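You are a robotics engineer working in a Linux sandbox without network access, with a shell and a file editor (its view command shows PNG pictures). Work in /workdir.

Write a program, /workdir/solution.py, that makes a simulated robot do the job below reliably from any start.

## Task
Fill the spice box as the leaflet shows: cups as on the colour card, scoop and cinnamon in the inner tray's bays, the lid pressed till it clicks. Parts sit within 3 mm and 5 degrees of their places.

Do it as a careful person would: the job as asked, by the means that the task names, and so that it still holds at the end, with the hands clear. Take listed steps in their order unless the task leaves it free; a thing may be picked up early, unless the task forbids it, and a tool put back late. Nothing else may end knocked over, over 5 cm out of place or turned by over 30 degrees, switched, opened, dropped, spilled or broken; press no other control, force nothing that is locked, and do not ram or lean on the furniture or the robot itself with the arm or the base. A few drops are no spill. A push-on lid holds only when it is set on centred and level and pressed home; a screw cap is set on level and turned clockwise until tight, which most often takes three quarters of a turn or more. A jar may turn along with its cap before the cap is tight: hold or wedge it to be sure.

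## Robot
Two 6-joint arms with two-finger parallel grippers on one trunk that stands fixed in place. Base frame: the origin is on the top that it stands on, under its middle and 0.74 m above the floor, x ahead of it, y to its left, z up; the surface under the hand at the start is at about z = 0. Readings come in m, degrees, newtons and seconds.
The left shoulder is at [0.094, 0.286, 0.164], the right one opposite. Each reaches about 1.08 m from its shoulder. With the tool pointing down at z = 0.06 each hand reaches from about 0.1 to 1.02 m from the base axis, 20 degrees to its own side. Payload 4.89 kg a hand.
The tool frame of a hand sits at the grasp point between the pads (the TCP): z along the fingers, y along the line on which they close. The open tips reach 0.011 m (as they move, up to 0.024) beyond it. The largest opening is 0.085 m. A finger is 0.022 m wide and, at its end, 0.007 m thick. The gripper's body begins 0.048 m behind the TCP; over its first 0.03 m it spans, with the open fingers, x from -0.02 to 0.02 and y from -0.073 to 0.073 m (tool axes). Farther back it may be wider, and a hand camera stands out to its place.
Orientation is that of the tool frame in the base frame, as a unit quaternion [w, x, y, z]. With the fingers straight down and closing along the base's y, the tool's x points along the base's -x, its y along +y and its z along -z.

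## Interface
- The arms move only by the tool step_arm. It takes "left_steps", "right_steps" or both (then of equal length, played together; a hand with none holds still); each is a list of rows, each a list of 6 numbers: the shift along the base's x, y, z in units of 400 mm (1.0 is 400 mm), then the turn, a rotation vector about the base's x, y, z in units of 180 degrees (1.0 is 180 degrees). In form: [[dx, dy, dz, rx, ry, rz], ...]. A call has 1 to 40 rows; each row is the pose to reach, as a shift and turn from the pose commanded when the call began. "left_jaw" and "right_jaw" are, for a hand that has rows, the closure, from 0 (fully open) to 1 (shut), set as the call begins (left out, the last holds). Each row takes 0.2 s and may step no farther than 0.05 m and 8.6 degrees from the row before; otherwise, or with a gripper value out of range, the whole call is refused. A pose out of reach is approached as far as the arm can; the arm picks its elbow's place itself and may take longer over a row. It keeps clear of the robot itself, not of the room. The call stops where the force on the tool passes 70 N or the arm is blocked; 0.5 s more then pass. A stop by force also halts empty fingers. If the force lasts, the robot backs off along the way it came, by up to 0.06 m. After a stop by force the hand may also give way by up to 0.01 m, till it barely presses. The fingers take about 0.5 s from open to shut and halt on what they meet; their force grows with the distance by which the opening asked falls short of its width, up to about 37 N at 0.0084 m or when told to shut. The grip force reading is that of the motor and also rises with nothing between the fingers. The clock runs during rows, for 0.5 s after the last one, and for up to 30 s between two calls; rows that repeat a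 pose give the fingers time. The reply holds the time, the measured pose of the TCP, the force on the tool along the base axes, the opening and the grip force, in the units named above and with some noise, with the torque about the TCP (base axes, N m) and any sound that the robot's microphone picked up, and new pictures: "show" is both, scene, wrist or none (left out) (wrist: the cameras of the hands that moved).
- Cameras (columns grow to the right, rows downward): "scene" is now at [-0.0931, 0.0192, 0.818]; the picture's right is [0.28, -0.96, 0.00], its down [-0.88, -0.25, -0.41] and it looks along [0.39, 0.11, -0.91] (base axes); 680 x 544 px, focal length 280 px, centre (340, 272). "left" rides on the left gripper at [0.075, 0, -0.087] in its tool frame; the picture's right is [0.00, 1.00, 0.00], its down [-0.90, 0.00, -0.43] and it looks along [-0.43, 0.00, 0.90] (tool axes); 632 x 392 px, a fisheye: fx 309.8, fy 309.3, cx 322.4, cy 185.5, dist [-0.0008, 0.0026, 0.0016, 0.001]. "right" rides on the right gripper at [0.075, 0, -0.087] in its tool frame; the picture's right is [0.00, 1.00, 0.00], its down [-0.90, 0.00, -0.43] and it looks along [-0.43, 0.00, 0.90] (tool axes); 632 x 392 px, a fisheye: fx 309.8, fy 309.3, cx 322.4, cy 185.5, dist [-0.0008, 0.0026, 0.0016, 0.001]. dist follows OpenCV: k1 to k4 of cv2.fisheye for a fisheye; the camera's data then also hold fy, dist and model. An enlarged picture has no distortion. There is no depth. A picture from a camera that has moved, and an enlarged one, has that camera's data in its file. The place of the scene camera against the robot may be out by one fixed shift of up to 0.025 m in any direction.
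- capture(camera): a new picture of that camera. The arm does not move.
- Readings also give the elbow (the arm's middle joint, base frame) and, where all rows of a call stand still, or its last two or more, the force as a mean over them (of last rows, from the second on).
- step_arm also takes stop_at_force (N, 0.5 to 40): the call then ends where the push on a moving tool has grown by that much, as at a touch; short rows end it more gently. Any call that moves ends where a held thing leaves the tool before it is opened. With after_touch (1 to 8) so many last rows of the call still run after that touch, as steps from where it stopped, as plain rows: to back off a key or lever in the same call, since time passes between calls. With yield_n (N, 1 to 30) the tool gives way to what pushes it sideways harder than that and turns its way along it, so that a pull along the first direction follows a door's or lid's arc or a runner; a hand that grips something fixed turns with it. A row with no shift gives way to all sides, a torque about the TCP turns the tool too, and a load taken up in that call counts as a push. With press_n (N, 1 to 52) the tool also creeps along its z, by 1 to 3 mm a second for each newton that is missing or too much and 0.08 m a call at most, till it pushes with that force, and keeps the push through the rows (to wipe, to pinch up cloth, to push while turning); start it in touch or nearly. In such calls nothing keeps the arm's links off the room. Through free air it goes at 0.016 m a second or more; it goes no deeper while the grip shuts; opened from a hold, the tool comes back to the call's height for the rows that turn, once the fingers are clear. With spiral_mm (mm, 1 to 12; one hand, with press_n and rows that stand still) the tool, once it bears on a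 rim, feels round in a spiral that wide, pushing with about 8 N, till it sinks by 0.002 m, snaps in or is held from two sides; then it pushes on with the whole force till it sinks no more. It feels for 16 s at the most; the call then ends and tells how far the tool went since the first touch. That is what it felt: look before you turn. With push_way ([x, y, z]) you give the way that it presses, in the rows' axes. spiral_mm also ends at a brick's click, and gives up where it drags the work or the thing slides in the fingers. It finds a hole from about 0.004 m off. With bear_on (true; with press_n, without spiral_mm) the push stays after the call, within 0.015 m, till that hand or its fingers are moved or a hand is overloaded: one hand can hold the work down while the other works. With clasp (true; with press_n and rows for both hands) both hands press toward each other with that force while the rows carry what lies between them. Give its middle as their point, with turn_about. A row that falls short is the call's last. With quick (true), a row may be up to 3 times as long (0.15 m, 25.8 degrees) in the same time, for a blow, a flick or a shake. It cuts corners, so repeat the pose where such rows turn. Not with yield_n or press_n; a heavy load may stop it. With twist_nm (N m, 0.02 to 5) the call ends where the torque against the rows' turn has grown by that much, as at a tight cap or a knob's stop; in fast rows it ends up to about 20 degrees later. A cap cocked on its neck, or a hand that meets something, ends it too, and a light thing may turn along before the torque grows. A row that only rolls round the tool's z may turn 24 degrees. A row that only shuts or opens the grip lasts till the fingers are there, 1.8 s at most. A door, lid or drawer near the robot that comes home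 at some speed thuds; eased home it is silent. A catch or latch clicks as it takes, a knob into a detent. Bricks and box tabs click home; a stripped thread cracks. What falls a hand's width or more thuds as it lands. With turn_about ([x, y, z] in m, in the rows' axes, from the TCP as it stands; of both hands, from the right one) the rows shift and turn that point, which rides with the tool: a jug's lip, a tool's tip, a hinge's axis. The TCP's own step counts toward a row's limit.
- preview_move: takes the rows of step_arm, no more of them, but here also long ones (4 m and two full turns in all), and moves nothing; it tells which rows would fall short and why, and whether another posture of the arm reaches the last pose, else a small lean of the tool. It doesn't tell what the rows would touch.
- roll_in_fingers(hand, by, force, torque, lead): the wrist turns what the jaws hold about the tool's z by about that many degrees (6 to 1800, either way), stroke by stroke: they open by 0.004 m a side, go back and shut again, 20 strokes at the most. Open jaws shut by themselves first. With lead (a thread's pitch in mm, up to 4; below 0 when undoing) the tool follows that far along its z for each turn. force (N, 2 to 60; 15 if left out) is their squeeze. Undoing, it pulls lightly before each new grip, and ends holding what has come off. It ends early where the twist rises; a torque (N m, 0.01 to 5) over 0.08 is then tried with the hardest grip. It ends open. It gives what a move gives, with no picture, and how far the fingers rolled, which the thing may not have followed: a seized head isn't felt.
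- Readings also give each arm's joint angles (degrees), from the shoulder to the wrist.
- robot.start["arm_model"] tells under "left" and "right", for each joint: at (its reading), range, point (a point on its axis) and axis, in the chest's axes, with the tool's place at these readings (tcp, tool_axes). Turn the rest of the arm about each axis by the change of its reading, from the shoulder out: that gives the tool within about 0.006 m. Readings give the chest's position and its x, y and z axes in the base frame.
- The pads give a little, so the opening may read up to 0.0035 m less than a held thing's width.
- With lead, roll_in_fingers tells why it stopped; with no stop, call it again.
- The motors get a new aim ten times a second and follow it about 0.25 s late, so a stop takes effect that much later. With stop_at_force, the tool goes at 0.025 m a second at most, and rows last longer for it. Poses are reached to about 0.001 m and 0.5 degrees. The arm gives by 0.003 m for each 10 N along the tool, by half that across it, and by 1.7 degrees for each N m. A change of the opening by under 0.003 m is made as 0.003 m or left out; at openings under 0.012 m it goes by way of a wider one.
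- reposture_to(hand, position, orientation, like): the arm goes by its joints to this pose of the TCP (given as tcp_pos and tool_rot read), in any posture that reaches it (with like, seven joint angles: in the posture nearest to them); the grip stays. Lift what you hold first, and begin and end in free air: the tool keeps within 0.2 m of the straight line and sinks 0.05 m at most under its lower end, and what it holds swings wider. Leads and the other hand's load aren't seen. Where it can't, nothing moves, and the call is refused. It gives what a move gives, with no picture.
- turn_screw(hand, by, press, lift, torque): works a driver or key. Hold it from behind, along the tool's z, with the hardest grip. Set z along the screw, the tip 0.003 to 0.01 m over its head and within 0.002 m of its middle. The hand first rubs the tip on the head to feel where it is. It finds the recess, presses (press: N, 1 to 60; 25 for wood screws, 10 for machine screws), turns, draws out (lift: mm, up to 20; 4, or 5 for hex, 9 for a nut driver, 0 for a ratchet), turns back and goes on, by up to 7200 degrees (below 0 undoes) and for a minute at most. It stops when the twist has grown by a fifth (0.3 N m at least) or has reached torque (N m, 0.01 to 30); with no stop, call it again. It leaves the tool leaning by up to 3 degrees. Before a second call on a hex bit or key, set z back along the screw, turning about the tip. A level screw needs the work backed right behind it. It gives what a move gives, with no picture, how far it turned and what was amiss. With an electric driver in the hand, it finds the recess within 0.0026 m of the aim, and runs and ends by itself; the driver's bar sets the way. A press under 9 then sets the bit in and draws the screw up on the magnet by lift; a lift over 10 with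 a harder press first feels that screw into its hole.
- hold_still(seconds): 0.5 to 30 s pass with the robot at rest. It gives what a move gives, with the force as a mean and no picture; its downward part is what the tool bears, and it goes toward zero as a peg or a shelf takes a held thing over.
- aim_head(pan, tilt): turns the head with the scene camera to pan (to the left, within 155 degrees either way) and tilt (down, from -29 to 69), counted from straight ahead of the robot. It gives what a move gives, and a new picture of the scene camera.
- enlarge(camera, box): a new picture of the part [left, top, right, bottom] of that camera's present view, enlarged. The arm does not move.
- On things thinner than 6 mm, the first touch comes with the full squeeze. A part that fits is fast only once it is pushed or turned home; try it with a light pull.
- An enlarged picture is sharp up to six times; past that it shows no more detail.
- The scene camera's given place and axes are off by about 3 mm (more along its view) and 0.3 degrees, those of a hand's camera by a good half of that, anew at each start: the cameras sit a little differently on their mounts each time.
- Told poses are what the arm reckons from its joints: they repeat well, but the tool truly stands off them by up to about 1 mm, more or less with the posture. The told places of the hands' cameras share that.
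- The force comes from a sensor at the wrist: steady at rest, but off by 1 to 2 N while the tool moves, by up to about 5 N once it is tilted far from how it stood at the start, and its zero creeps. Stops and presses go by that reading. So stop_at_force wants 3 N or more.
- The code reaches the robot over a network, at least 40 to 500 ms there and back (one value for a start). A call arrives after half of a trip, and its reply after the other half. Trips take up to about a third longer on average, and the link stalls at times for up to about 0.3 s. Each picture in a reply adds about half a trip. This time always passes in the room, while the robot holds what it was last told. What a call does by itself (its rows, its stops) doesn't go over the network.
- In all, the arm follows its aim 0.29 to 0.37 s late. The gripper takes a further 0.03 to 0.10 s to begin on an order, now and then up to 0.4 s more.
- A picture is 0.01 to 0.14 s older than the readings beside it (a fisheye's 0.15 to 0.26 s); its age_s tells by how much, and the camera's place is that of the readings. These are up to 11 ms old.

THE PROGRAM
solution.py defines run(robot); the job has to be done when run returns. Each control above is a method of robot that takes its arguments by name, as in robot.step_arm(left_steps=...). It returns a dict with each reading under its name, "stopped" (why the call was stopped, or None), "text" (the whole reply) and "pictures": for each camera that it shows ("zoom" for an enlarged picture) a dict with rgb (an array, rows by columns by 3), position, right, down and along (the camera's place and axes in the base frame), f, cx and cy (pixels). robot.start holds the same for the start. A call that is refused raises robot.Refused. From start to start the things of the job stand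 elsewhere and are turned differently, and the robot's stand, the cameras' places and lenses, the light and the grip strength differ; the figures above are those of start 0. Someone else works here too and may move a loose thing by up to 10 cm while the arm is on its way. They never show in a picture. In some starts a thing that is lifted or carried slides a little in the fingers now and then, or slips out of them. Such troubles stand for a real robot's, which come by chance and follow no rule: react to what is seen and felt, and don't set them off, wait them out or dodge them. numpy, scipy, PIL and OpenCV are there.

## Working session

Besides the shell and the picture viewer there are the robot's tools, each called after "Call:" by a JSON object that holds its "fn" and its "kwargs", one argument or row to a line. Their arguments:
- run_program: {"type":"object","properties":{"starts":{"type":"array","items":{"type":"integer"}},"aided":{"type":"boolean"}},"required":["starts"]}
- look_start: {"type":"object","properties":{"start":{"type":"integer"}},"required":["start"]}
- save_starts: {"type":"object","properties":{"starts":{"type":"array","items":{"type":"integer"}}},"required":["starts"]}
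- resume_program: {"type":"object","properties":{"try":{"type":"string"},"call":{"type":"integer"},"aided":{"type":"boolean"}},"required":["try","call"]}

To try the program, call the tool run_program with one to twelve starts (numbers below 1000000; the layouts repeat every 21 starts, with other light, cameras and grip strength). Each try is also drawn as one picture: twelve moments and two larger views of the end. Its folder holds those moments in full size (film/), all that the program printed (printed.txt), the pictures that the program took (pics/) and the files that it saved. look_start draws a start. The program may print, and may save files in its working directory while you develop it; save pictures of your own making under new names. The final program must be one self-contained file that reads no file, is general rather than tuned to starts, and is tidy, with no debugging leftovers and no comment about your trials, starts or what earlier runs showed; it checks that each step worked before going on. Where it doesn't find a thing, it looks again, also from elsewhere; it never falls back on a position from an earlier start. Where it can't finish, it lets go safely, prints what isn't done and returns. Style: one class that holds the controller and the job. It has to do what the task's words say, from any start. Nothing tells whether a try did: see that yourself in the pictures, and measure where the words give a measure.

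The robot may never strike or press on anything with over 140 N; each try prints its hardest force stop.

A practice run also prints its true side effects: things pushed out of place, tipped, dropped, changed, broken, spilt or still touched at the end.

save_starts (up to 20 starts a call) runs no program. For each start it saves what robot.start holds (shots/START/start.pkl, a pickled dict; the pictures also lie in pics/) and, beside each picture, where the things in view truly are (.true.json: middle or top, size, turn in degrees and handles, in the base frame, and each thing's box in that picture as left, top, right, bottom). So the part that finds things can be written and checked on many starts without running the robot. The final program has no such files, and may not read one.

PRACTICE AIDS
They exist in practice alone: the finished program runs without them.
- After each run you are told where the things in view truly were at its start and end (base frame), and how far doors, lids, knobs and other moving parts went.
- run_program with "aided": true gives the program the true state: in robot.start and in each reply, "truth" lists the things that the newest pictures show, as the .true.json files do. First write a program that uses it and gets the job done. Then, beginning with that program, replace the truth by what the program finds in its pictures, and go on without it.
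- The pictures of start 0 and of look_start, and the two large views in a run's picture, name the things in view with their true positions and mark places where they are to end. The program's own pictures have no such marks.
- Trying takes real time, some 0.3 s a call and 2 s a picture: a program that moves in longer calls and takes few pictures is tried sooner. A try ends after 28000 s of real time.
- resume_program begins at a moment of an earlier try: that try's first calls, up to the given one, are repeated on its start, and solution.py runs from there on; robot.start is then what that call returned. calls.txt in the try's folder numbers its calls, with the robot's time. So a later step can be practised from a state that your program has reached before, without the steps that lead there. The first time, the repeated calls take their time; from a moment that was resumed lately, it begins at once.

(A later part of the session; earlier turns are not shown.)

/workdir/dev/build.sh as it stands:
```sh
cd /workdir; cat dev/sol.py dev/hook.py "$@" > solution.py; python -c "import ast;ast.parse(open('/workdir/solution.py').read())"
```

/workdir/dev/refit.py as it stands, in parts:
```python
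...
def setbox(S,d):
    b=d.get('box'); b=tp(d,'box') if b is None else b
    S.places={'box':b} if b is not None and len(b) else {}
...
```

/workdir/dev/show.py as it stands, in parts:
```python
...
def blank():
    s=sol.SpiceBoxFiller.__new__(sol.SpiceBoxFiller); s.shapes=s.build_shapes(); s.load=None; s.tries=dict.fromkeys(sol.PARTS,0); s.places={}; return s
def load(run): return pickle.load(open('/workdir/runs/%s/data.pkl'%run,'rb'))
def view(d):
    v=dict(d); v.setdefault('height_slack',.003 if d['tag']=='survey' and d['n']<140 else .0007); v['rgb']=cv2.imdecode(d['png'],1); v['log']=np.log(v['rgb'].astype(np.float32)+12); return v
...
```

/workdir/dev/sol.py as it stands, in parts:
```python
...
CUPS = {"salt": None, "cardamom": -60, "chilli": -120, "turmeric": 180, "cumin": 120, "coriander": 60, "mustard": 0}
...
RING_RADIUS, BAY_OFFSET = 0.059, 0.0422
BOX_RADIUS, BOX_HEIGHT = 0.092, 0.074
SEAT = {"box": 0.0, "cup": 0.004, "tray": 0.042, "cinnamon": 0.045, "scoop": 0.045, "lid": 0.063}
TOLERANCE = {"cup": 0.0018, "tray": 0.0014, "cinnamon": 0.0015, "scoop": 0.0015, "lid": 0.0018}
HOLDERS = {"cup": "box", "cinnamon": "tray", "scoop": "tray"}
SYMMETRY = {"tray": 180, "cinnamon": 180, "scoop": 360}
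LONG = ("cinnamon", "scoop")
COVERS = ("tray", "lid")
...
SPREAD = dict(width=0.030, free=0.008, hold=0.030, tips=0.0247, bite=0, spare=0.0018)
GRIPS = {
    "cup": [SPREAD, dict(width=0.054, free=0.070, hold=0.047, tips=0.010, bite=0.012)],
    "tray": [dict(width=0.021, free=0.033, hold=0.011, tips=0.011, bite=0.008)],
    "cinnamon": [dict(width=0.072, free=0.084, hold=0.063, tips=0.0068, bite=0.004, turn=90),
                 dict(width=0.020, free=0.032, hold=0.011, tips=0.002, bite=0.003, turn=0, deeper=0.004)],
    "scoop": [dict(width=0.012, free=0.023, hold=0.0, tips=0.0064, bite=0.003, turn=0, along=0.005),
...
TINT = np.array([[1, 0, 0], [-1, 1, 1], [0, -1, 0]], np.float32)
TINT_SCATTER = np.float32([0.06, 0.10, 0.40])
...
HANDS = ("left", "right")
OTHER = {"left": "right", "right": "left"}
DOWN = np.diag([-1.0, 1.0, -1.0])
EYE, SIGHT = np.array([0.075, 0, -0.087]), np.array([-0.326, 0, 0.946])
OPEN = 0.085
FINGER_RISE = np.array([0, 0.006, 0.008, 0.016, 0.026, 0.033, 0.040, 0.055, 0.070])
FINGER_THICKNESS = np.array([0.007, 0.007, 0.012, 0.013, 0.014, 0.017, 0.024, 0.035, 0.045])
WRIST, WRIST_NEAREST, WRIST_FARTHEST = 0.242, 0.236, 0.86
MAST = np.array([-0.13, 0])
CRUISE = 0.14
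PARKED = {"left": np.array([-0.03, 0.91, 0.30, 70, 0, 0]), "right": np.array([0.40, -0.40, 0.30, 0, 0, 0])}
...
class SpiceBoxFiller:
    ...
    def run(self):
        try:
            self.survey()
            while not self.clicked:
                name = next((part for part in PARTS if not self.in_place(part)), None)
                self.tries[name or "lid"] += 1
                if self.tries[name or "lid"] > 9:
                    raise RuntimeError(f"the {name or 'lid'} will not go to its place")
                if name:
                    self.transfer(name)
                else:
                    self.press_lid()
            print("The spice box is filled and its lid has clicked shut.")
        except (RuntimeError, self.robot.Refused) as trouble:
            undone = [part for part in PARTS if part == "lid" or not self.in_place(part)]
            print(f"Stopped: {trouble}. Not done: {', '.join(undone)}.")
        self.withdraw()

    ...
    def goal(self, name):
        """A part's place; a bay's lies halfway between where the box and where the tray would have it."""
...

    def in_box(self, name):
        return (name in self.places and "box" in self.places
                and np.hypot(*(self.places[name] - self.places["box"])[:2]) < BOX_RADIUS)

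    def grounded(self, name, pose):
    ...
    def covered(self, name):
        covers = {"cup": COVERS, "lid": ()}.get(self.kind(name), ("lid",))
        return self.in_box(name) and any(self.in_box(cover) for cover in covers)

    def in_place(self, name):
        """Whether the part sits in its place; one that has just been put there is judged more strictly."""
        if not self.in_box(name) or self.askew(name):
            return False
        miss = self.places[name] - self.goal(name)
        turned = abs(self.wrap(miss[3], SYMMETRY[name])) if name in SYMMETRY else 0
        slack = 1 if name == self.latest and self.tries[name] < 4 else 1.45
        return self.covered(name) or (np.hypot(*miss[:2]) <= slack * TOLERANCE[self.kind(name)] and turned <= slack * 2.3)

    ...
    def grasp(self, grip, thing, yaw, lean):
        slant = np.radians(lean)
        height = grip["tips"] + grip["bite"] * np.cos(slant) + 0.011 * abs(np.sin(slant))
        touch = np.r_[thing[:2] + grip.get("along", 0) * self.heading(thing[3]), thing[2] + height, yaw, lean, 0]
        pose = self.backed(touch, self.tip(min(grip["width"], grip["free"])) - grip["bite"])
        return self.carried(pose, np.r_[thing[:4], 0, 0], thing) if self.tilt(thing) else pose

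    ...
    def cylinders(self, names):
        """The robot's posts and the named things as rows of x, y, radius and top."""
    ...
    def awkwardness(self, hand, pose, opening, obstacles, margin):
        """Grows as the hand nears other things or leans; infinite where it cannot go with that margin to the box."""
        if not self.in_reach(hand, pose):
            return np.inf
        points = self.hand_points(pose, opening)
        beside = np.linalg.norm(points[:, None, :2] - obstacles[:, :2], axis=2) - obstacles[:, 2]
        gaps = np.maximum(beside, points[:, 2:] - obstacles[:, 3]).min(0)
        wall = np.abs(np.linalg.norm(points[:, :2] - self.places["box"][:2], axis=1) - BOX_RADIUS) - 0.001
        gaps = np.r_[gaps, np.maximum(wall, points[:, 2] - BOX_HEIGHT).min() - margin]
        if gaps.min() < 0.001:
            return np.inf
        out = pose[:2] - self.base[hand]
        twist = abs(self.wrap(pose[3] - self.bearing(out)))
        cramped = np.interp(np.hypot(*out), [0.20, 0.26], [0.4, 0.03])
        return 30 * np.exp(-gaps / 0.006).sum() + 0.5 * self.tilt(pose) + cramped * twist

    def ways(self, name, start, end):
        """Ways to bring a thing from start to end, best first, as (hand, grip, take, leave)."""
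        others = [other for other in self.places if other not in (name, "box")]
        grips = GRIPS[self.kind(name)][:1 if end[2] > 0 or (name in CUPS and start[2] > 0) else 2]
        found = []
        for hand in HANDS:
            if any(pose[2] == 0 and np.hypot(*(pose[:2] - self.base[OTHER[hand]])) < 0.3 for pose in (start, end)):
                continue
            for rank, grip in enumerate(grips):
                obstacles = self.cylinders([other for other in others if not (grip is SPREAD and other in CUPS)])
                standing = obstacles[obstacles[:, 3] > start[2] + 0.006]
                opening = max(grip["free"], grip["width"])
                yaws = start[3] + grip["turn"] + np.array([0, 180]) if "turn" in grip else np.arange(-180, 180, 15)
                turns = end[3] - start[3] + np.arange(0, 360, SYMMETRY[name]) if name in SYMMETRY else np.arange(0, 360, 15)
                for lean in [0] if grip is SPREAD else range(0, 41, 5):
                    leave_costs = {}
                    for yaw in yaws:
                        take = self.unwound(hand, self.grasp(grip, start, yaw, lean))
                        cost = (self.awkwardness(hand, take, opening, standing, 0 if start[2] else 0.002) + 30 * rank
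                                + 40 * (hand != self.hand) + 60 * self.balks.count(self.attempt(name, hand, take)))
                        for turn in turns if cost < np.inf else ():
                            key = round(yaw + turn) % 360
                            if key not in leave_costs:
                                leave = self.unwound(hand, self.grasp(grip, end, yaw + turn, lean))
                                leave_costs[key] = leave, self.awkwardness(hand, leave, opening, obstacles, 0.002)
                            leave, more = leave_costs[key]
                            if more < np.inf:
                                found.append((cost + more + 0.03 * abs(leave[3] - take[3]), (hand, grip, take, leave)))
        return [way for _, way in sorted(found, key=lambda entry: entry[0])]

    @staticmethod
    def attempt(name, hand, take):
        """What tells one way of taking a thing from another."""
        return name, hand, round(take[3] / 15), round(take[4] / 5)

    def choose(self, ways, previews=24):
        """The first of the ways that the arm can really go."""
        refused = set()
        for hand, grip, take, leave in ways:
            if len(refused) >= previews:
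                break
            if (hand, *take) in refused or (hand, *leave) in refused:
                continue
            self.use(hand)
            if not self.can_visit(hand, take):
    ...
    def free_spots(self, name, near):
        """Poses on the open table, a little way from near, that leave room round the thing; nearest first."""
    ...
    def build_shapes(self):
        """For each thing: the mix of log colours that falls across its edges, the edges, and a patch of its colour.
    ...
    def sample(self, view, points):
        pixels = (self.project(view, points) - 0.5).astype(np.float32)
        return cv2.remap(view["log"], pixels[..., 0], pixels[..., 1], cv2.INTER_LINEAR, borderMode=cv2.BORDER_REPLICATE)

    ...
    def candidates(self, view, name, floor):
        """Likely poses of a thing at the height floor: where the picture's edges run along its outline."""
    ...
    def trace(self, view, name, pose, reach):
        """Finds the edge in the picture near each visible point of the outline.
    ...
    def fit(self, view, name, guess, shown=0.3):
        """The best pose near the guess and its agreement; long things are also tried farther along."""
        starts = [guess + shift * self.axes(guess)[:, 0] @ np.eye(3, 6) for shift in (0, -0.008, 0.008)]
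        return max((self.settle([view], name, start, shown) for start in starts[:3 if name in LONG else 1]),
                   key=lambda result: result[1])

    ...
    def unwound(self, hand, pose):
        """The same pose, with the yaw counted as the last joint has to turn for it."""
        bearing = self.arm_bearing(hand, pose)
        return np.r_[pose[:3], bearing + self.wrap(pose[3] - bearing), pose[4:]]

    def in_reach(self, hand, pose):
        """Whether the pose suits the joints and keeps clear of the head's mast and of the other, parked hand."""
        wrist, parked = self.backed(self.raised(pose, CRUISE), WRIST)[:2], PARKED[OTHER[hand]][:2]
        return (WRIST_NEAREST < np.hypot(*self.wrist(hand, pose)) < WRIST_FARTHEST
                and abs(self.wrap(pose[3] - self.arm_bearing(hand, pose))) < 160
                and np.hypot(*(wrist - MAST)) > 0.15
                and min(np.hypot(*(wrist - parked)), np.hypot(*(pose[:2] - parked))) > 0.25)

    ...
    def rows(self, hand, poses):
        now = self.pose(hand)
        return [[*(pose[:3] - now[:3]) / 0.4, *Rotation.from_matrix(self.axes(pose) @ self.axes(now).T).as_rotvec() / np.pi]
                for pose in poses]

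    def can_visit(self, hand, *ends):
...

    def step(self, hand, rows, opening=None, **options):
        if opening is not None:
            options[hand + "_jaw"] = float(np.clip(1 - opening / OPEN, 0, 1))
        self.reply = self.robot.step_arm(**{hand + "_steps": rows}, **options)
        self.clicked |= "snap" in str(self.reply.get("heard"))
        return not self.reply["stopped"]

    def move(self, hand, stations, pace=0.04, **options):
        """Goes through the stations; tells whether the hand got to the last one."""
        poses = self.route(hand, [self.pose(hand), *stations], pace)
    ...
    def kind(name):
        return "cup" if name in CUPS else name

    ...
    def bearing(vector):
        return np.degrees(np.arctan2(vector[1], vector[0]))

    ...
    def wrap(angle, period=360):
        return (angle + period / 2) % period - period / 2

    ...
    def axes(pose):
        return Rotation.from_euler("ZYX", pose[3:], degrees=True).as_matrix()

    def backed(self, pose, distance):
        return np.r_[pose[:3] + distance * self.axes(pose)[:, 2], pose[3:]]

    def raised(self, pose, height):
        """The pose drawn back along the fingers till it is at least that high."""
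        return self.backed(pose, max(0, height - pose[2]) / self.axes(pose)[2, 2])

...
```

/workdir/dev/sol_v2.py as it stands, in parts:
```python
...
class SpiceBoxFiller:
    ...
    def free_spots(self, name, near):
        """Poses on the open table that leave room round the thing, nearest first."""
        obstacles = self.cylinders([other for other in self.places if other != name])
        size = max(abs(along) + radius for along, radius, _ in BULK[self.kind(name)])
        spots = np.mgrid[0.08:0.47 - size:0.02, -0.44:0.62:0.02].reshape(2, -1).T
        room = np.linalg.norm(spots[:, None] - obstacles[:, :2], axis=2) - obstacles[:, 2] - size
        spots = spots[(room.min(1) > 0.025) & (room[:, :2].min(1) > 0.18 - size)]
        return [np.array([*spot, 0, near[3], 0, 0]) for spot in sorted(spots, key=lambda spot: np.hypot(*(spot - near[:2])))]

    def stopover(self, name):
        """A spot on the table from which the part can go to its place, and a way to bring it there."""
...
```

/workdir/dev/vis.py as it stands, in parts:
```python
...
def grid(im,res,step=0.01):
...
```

```bash
cd /workdir; cat > /tmp/p.py <<'E'
import sys,pickle; sys.path.insert(0,'/workdir/dev')
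import show,refit,numpy as np,sol
np.set_printoptions(precision=2,suppress=True,linewidth=220)
S=show.blank(); C=pickle.load(open('/tmp/edge.pkl','rb')); A={}
for d,F in C:
    if 'lid' in F: continue
    v=show.view(d); refit.setbox(S,d); b,q=S.fit(v,'box',F['box'][2],.45)
    if 'tray' in F:
        t=S.fit(v,'tray',F['tray'][2],.45)[0]; b[:2]=t[:2]-refit.tp(d,'tray')[:2]+refit.tp(d,'box')[:2]
    b[2]=0
    P,pl,m,st=S.trace(v,'box',b,.0015); a=S.bearing((P-b[:3]).T); out=-m*np.sign((pl[:,:2]*(P-b[:3])[:,:2]).sum(1))
    for ai,o,s in zip(a,out,st): A.setdefault('tray' in F,{}).setdefault(int(round(ai/30))%12,[]).append((o*1e3,s))
for k,a in A.items():
    print(k); print(' bearing',np.arange(12)*30.); print(' out',np.array([np.median([o for o,s in a[i] if s>.04]) for i in range(12)])); print(' str',np.array([np.median([s for o,s in a[i]]) for i in range(12)]))
E
python /tmp/p.py; cat > /tmp/v2.py <<'E'
KEYS=('box','box+tray','tray','cup','scoop','cinnamon')
VARS=[[('["mix"], 2.5, order=1)','["mix"], 1.2, order=1)')],[('np.clip(strength / 0.2, 0, 1)','np.clip(strength / 0.2, 0, 1)**2')]]
E
time python dev/t_edge.py /tmp/v2.py
```

```text
False
 bearing [  0.  30.  60.  90. 120. 150. 180. 210. 240. 270. 300. 330.]
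 out [0.09 0.09 0.09 0.09 0.09 0.09 0.09 0.28 0.09 0.09 0.09 0.28]
 str [0.32 0.31 0.26 0.26 0.21 0.14 0.09 0.16 0.19 0.25 0.27 0.3 ]
True
 bearing [  0.  30.  60.  90. 120. 150. 180. 210. 240. 270. 300. 330.]
 out [ 0.28  0.46  0.09 -0.09 -0.46 -0.46  1.02 -0.28 -0.28  0.09  0.28  0.65]
 str [0.15 0.14 0.15 0.2  0.07 0.   0.   0.   0.1  0.23 0.18 0.15]
['["mix"], 1.2, order=1)']
   box       n 43 mean [0.14 0.11 0.23 0.   1.  ] std [0.75 0.89 0.13 0.  ] qmin 0.93
   box+tray  n 43 mean [ 0.35  0.03 -0.01  0.    0.76] std [0.66 0.9  0.2  0.  ] qmin 0.56
   cinnamon  n 33 mean [-0.33  0.07  0.08  0.04  0.94] std [0.37 0.42 0.19 0.33] qmin 0.75
   cup       n252 mean [-0.25  0.04 -0.19  0.    0.9 ] std [0.4  0.4  0.21 0.  ] qmin 0.75
   scoop     n 30 mean [-0.76  0.05  0.1   0.26  0.98] std [0.39 0.39 0.21 0.3 ] qmin 0.95
   tray      n 43 mean [-0.5   0.12 -0.23  0.01  0.98] std [0.34 0.4  0.16 0.24] qmin 0.92
['np.clip(strength / 0.2, 0, 1)**2']
   box       n 43 mean [0.12 0.12 0.21 0.   0.99] std [0.75 0.89 0.13 0.  ] qmin 0.89
   box+tray  n 43 mean [ 0.48  0.06 -0.14  0.    0.68] std [0.67 0.9  0.19 0.  ] qmin 0.52
   cinnamon  n 33 mean [-0.45  0.04  0.22  0.03  0.94] std [0.38 0.43 0.18 0.31] qmin 0.75
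   cup       n252 mean [-0.22  0.04 -0.05  0.    0.83] std [0.39 0.4  0.2  0.  ] qmin 0.70
   scoop     n 30 mean [-0.91  0.01  0.23  0.09  0.97] std [0.4  0.4  0.19 0.31] qmin 0.90
   tray      n 43 mean [-0.63  0.1  -0.19  0.01  0.95] std [0.33 0.39 0.17 0.25] qmin 0.91
real	0m8.345s
user	0m15.818s
sys	0m0.291s
```

```bash
cd /workdir; awk 'length>120{print FILENAME":"FNR": "length": "$0}' dev/sol.py; python -m pyflakes dev/sol.py 2>&1 | head
```

```text
dev/sol.py:130: 122:             goal[:2] = (box[:2] + tray[:2]) / 2 + BAY_OFFSET * self.heading(goal[3] + (90 if name == "cinnamon" else -90))
dev/sol.py:158: 122:         return self.covered(name) or (np.hypot(*miss[:2]) <= slack * TOLERANCE[self.kind(name)] and turned <= slack * 2.3)
dev/sol.py:340: 124:                 turns = end[3] - start[3] + np.arange(0, 360, SYMMETRY[name]) if name in SYMMETRY else np.arange(0, 360, 15)
dev/sol.py:385: 124:         spots = spots[(room.min(1) > 0.025) & (room[:, :2].min(1) > 0.18 - size) & (np.hypot(*(spots - near[:2]).T) > 0.06)]
dev/sol.py:386: 125:         return [np.array([*spot, 0, near[3], 0, 0]) for spot in sorted(spots, key=lambda spot: np.hypot(*(spot - near[:2])))]
dev/sol.py:547: 126:             return np.array([np.c_[point + out[:, None] * normal, z, [normal] * 5] for point, normal in zip(points, normals)])
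dev/sol.py:610: 128:             seen &= np.equal(*(np.linalg.norm(at[..., :2] - self.places["box"][:2], axis=-1) < 0.089 for at in (points, level)))
dev/sol.py:616: 124:             finger = (rise > -0.002) & (beside > -0.003) & (beside < np.interp(rise, FINGER_RISE, FINGER_THICKNESS) + 0.003)
dev/sol.py:636: 124:         rows, columns = np.gradient(cv2.GaussianBlur(self.sample(view, grid), (0, 0), 1) @ TINT / TINT_SCATTER, axis=(0, 1))
dev/sol.py:655: 129:         peaks = sorted(zip(*np.nonzero((best == ndimage.maximum_filter(best, 21)) & (best > 0.3))), key=lambda peak: -best[peak])
dev/sol.py:815: 124:         return [[*(pose[:3] - now[:3]) / 0.4, *Rotation.from_matrix(self.axes(pose) @ self.axes(now).T).as_rotvec() / np.pi]
dev/sol.py:879: 132:                 free = self.step(self.hand, [[0, 0, min(row / 4, 1) * drop / 0.4, 0, 0, 0] for row in range(1, 6)], stop_at_force=4)
python3.13: No module named pyflakes
```

```bash
cd /workdir; grep -h REFUSED runs/02[2-7]_*/log.txt | cut -c13-110 | sort | uniq -c | sort -rn | head -5; grep -n "np.hypot\|0, 0, 0\]" dev/sol.py | cut -c1-150
```

```text
     14 REFUSED step_arm row 1 steps farther than a row can; nothing moved
75:PARKED = {"left": np.array([-0.03, 0.91, 0.30, 70, 0, 0]), "right": np.array([0.40, -0.40, 0.30, 0, 0, 0])}
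124:        goal = np.array([*box[:2], SEAT[self.kind(name)], 90, 0, 0])
135:                and np.hypot(*(self.places[name] - self.places["box"])[:2]) < BOX_RADIUS)
139:        inside = "box" in self.places and np.hypot(*(pose - self.places["box"])[:2]) < BOX_RADIUS
158:        return self.covered(name) or (np.hypot(*miss[:2]) <= slack * TOLERANCE[self.kind(name)] and turned <= slack * 2.3)
180:        if self.lower(self.carried(take, planned, self.places[name]) - [0, 0, deeper, 0, 0, 0]) > deeper + 0.002:
217:        lifted = start + [0, 0, np.clip(height - start[2], 0, 0.012), 0, 0, 0]
242:        leave = self.carried(load["hand"], load["thing"], target) + [0, 0, load["grip"].get("spare", 0), 0, 0, 0]
272:        self.travel(hand, knob + [0, 0, 0.02, 0, 0, 0], opening=0)
273:        early = self.lower(knob - [0, 0, 0.004, 0, 0, 0]) - 0.004
324:        cramped = np.interp(np.hypot(*out), [0.20, 0.26], [0.4, 0.03])
333:            if any(pose[2] == 0 and np.hypot(*(pose[:2] - self.base[OTHER[hand]])) < 0.3 for pose in (start, end)):
385:        spots = spots[(room.min(1) > 0.025) & (room[:, :2].min(1) > 0.18 - size) & (np.hypot(*(spots - near[:2]).T) > 0.06)]
386:        return [np.array([*spot, 0, near[3], 0, 0]) for spot in sorted(spots, key=lambda spot: np.hypot(*(spot - near[:2])))]
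406:        points = LOOKOUTS if near is None else sorted(LOOKOUTS, key=lambda point: np.hypot(*(point - near[:2])))
591:            off = np.hypot(x, y) + 1e-9
642:        size = int(np.hypot(*edges[:, :2].T).max() / CELL) + 4
649:            weight = np.hypot(*stencil)
772:        aside = np.degrees(np.arcsin(min(1, 0.134 / np.hypot(*wrist))))
783:        return (WRIST_NEAREST < np.hypot(*self.wrist(hand, pose)) < WRIST_FARTHEST
785:                and np.hypot(*(wrist - MAST)) > 0.15
786:                and min(np.hypot(*(wrist - parked)), np.hypot(*(pose[:2] - parked))) > 0.25)
802:            radii = np.hypot(*wrists.T)
803:            least = np.minimum(0.28, np.min([radii[i] + 0.4 * np.hypot(*(wrists - wrists[i]).T) for i in (0, -1)], 0))
822:            stations += self.arch(hand, stations[-1], end - [0, 0, 0.006, 0, 0, 0])
860:        for end in (PARKED[hand], np.array([0.4, self.base[hand][1] / 2, 0.3, 0, 0, 0]), PARKED[hand]):
870:            self.move(hand, [self.pose(hand) + [0.05, 0, 0.02, 0, 0, 0]], 0.02)
874:        near = end + [0, 0, np.clip(self.pose(self.hand)[2] - end[2], 0, 0.008), 0, 0, 0]
879:                free = self.step(self.hand, [[0, 0, min(row / 4, 1) * drop / 0.4, 0, 0, 0] for row in range(1, 6)], stop_at_force=4)
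922:        return np.hypot(*pose[4:])
```

```bash
cd /workdir; grep -c REFUSED runs/02[2-7]_*/log.txt | grep -v ":0" | tr '\n' ' '; echo; for r in $(grep -l REFUSED runs/02[4-7]_*/log.txt); do echo $r; grep -B4 -A2 REFUSED $r | cut -c1-180; done
```

```text
runs/023_start25/log.txt:1 runs/023_start42/log.txt:1 runs/023_start44/log.txt:1 runs/023_start45/log.txt:1 runs/023_start47/log.txt:1 runs/023_start49/log.txt:1 runs/023_start50/log.txt:1 runs/023_start55/log.txt:1 runs/023_start56/log.txt:1 runs/023_start57/log.txt:1 runs/023_start58/log.txt:1 runs/023_start59/log.txt:1 runs/024_start42/log.txt:1 runs/024_start44/log.txt:1 
runs/024_start42/log.txt
 497  613.7   picked True w 0.012 dz -0.2
 497  613.7   to [0.2311 0.1135 0.0757 90 0] 
 499  615.1   STOP stopped in row 7 (right hand): the held thing left the tool; the commanded  [0.4027, -0.142, 0.1197] [-0.3, 0.1, 0.0] 0.0
 499  615.1   HEARD thud
 500  617.1 REFUSED step_arm row 1 steps farther than a row can; nothing moved
 500  617.1 SET ASIDE
 500  617.1   let go [0.4027 -0.1420 0.1197 11 -0] F [-0.3, 0.1, 0.0] w 0.0
runs/024_start44/log.txt
 457  677.0   picked True w 0.0275 dz -0.1
 457  677.0   to [0.2059 0.1287 0.1077 45 0] 
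 459  678.9   STOP stopped in row 7 (right hand): the held thing left the tool; the commanded  [0.3603, 0.0218, 0.1352] [0.6, 0.5, 0.1] 0.0177
 459  678.9   HEARD thud
 460  681.0 REFUSED step_arm row 1 steps farther than a row can; nothing moved
 460  681.0 SET ASIDE
 460  681.0   let go [0.3603 0.0218 0.1352 45 0] F [0.6, 0.5, 0.1] w 0.0177
```

```bash
cd /workdir; cp dev/sol.py dev/sol_v5.py; python - <<'E'
s=open('dev/sol.py').read()
def rep(a,b):
    global s
    assert s.count(a)==1,(s.count(a),a); s=s.replace(a,b)
rep('''DOWN = np.diag([-1.0, 1.0, -1.0])
''','''DOWN = np.diag([-1.0, 1.0, -1.0])
UP = np.array([0, 0, 1.0, 0, 0, 0])
''')
rep('''            goal[:2] = (box[:2] + tray[:2]) / 2 + BAY_OFFSET * self.heading(goal[3] + (90 if name == "cinnamon" else -90))
''','''            side = 90 if name == "cinnamon" else -90
            goal[:2] = (box[:2] + tray[:2]) / 2 + BAY_OFFSET * self.heading(goal[3] + side)
''')
rep('''    def in_box(self, name):
        return (name in self.places and "box" in self.places
                and np.hypot(*(self.places[name] - self.places["box"])[:2]) < BOX_RADIUS)
''','''    def over_box(self, pose):
        return "box" in self.places and self.apart(pose, self.places["box"]) < BOX_RADIUS

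    def in_box(self, name):
        return name in self.places and self.over_box(self.places[name])
''')
rep('''        inside = "box" in self.places and np.hypot(*(pose - self.places["box"])[:2]) < BOX_RADIUS
        return np.r_[pose[:2], SEAT[self.kind(name)] * inside, pose[3], 0, 0]''',
'''        return np.r_[pose[:2], SEAT[self.kind(name)] if self.over_box(pose) else 0, pose[3], 0, 0]''')
rep('''        miss = self.places[name] - self.goal(name)
        turned = abs(self.wrap(miss[3], SYMMETRY[name])) if name in SYMMETRY else 0
''','''        pose, goal = self.places[name], self.goal(name)
        turned = abs(self.wrap(pose[3] - goal[3], SYMMETRY[name])) if name in SYMMETRY else 0
''')
rep('''        return self.covered(name) or (np.hypot(*miss[:2]) <= slack * TOLERANCE[self.kind(name)] and turned <= slack * 2.3)''',
'''        close = self.apart(pose, goal) <= slack * TOLERANCE[self.kind(name)] and turned <= slack * TURN_TOLERANCE
        return close or self.covered(name)''')
rep('''"lid": 0.0018}
''','''"lid": 0.0018}
TURN_TOLERANCE = 2.3
MOST_TRIES = 9
''')
rep('''                self.tries[name or "lid"] += 1
                if self.tries[name or "lid"] > 9:''','''                self.tries[name or "lid"] += 1
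                if self.tries[name or "lid"] > MOST_TRIES:''')
rep('''- [0, 0, deeper, 0, 0, 0])''','''- deeper * UP)''')
rep('''start + [0, 0, np.clip(height - start[2], 0, 0.012), 0, 0, 0]''','''start + np.clip(height - start[2], 0, 0.012) * UP''')
rep('''+ [0, 0, load["grip"].get("spare", 0), 0, 0, 0]''','''+ load["grip"].get("spare", 0) * UP''')
rep('''knob + [0, 0, 0.02, 0, 0, 0]''','''knob + 0.02 * UP''')
rep('''knob - [0, 0, 0.004, 0, 0, 0]''','''knob - 0.004 * UP''')
rep('''end - [0, 0, 0.006, 0, 0, 0]''','''end - 0.006 * UP''')
rep('''end + [0, 0, np.clip(self.pose(self.hand)[2] - end[2], 0, 0.008), 0, 0, 0]''','''end + np.clip(self.pose(self.hand)[2] - end[2], 0, 0.008) * UP''')
rep('''                free = self.step(self.hand, [[0, 0, min(row / 4, 1) * drop / 0.4, 0, 0, 0] for row in range(1, 6)], stop_at_force=4)
''','''                rows = [list(share * drop / 0.4 * UP) for share in (0.25, 0.5, 0.75, 1, 1)]
                free = self.step(self.hand, rows, stop_at_force=4)
''')
rep('''        out = pose[:2] - self.base[hand]
        twist = abs(self.wrap(pose[3] - self.bearing(out)))
        cramped = np.interp(np.hypot(*out), [0.20, 0.26], [0.4, 0.03])
''','''        twist = abs(self.wrap(pose[3] - self.bearing(pose[:2] - self.base[hand])))
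        cramped = np.interp(self.apart(pose, self.base[hand]), [0.20, 0.26], [0.4, 0.03])
''')
# ways, split in two
a=s.index('    def ways(self, name, start, end):'); b=s.index('    @staticmethod\n    def attempt(')
s=s[:a]+'''    def ways(self, name, start, end):
        """Ways to bring a thing from start to end, best first, as (hand, grip, take, leave)."""
        grips = GRIPS[self.kind(name)][:1 if end[2] > 0 or (name in CUPS and start[2] > 0) else 2]
        found = []
        for hand in HANDS:
            if any(pose[2] == 0 and self.apart(pose, self.base[OTHER[hand]]) < 0.3 for pose in (start, end)):
                continue
            for rank, grip in enumerate(grips):
                for cost, take, leave in self.grasp_pairs(name, hand, grip, start, end):
                    cost += 30 * rank + 40 * (hand != self.hand) + 60 * self.balks.count(self.attempt(name, hand, take))
                    found.append((cost, (hand, grip, take, leave)))
        return [way for _, way in sorted(found, key=lambda entry: entry[0])]

    def grasp_pairs(self, name, hand, grip, start, end):
        """Yields the cost and the two hand poses of each hold that has room both at start and at end."""
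        ignored = (name, "box", *(CUPS if grip is SPREAD else ()))
        obstacles = self.cylinders([other for other in self.places if other not in ignored])
        standing = obstacles[obstacles[:, 3] > start[2] + 0.006]
        opening = max(grip["free"], grip["width"])
        yaws = start[3] + grip["turn"] + np.array([0, 180]) if "turn" in grip else np.arange(-180, 180, 15)
        turns = np.arange(0, 360, SYMMETRY.get(name, 15)) + (end[3] - start[3] if name in SYMMETRY else 0)
        for lean in [0] if grip is SPREAD else range(0, 41, 5):
            leaves = {}
            for yaw in yaws:
                take = self.unwound(hand, self.grasp(grip, start, yaw, lean))
                cost = self.awkwardness(hand, take, opening, standing, 0 if start[2] else 0.002)
                for turn in turns if cost < np.inf else ():
                    key = round(yaw + turn) % 360
                    if key not in leaves:
                        leave = self.unwound(hand, self.grasp(grip, end, yaw + turn, lean))
                        leaves[key] = leave, self.awkwardness(hand, leave, opening, obstacles, 0.002)
                    leave, more = leaves[key]
                    if more < np.inf:
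                        yield cost + more + 0.03 * abs(leave[3] - take[3]), take, leave

'''+s[b:]
rep('''        spots = spots[(room.min(1) > 0.025) & (room[:, :2].min(1) > 0.18 - size) & (np.hypot(*(spots - near[:2]).T) > 0.06)]
        return [np.array([*spot, 0, near[3], 0, 0]) for spot in sorted(spots, key=lambda spot: np.hypot(*(spot - near[:2])))]
''','''        spots = spots[(room.min(1) > 0.025) & (room[:, :2].min(1) > 0.18 - size)]
        poses = [np.array([*spot, 0, near[3], 0, 0]) for spot in spots if self.apart(spot, near) > 0.06]
        return sorted(poses, key=lambda pose: self.apart(pose, near))
''')
rep('''key=lambda point: np.hypot(*(point - near[:2])))''','''key=lambda point: self.apart(point, near))''')
rep('''            return np.array([np.c_[point + out[:, None] * normal, z, [normal] * 5] for point, normal in zip(points, normals)])
''','''            return np.array([np.c_[point + out[:, None] * normal, z, [normal] * 5]
                             for point, normal in zip(points, normals)])
''')
rep('''            seen &= np.equal(*(np.linalg.norm(at[..., :2] - self.places["box"][:2], axis=-1) < 0.089 for at in (points, level)))
''','''            radii = np.linalg.norm(np.stack([points, level])[..., :2] - self.places["box"][:2], axis=-1)
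            seen &= np.equal(*(radii < 0.089))
''')
rep('''            finger = (rise > -0.002) & (beside > -0.003) & (beside < np.interp(rise, FINGER_RISE, FINGER_THICKNESS) + 0.003)
''','''            thickness = np.interp(rise, FINGER_RISE, FINGER_THICKNESS)
            finger = (rise > -0.002) & (beside > -0.003) & (beside < thickness + 0.003)
''')
rep('''        rows, columns = np.gradient(cv2.GaussianBlur(self.sample(view, grid), (0, 0), 1) @ TINT / TINT_SCATTER, axis=(0, 1))
''','''        tints = cv2.GaussianBlur(self.sample(view, grid), (0, 0), 1) @ TINT / TINT_SCATTER
        rows, columns = np.gradient(tints, axis=(0, 1))
''')
rep('''        peaks = sorted(zip(*np.nonzero((best == ndimage.maximum_filter(best, 21)) & (best > 0.3))), key=lambda peak: -best[peak])
        return [np.array([*grid[peak][:2], floor, yaws[peak], 0, 0]) for peak in peaks[:15]]
''','''        peaks = zip(*np.nonzero((best == ndimage.maximum_filter(best, 21)) & (best > 0.3)))
        strongest = sorted(peaks, key=lambda peak: -best[peak])[:15]
        return [np.array([*grid[peak][:2], floor, yaws[peak], 0, 0]) for peak in strongest]
''')
rep('''        now = self.pose(hand)
        return [[*(pose[:3] - now[:3]) / 0.4, *Rotation.from_matrix(self.axes(pose) @ self.axes(now).T).as_rotvec() / np.pi]
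                for pose in poses]
''','''        now = self.pose(hand)
        turns = [Rotation.from_matrix(self.axes(pose) @ self.axes(now).T).as_rotvec() for pose in poses]
        return [[*(pose[:3] - now[:3]) / 0.4, *turn / np.pi] for pose, turn in zip(poses, turns)]
''')
rep('''        wrist, parked = self.backed(self.raised(pose, CRUISE), WRIST)[:2], PARKED[OTHER[hand]][:2]
''','''        wrist, parked = self.backed(self.raised(pose, CRUISE), WRIST), PARKED[OTHER[hand]]
''')
rep('''                and np.hypot(*(wrist - MAST)) > 0.15
                and min(np.hypot(*(wrist - parked)), np.hypot(*(pose[:2] - parked))) > 0.25)''',
'''                and self.apart(wrist, MAST) > 0.15
                and min(self.apart(wrist, parked), self.apart(pose, parked)) > 0.25)''')
rep('''    @staticmethod
    def heading(angle):''','''    @staticmethod
    def apart(one, other):
        """The distance between two places, seen from above."""
        return np.hypot(one[0] - other[0], one[1] - other[1])

    @staticmethod
    def heading(angle):''')
rep('''    def step(self, hand, rows, opening=None, **options):
        if opening is not None:
            options[hand + "_jaw"] = float(np.clip(1 - opening / OPEN, 0, 1))
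        self.reply = self.robot.step_arm(**{hand + "_steps": rows}, **options)
''','''    def step(self, hand, rows, opening=None, **options):
        """Plays the rows; tells whether nothing stopped them."""
        if opening is not None:
            options[hand + "_jaw"] = float(np.clip(1 - opening / OPEN, 0, 1))
        try:
            self.reply = self.robot.step_arm(**{hand + "_steps": rows}, **options)
        except self.robot.Refused:
            return False
''')
open('dev/sol.py','w').write(s)
E
awk 'length>120{print FNR": "length": "$0}' dev/sol.py; wc -l dev/sol.py
cat > /tmp/cmp.py <<'E'
import sys,pickle; sys.path.insert(0,'/workdir/dev')
import numpy as np, sol, sol_v5, show, refit
out=[]
for M in (sol,sol_v5):
    S=M.SpiceBoxFiller.__new__(M.SpiceBoxFiller); S.shapes=S.build_shapes(); S.base={'left':np.array([.06,.42]),'right':np.array([.06,-.42])}; S.hand='left'; S.balks=[]; S.tries=dict.fromkeys(M.PARTS,0); S.latest=None
    D=show.load('027_start58'); S.places={}
    for d in D[:40]:
        for n in M.THINGS:
            t=refit.tp(d,n)
            if t is not None and n not in S.places: S.places[n]=t*[1,1,0,1,0,0]
    o=[]
    for n in M.PARTS:
        sp=S.free_spots(n,S.places[n]); o.append(np.array(sp).ravel())
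        for e in (S.goal(n),sp[0]): o.append(np.array([np.r_[w[2],w[3]] for w in S.ways(n,S.places[n],e)[:30]]).ravel())
    v=show.view(D[0]); o+=[np.array(S.candidates(v,n,0)).ravel() for n in('salt','scoop')]; out.append(o)
print([len(a)==len(b) and np.allclose(a,b) for a,b in zip(*out)])
E
python /tmp/cmp.py
```

```text
969 dev/sol.py
[True, True, True, True, True, True, True, True, True, True, True, True, True, True, True, True, True, True, True, True, True, True, True, True, True, True, True, True, True, True, True, True, True, True, True]
```

```bash
cd /workdir; sh dev/build.sh; tail -3 solution.py | cut -c1-100
```

```text
    try: d.run()
    except Exception: traceback.print_exc(file=sys.stdout)
    pickle.dump(d.data,open('data.pkl','wb')); pickle.dump(_REC,open('rec.pkl','wb')); print('END',d
```

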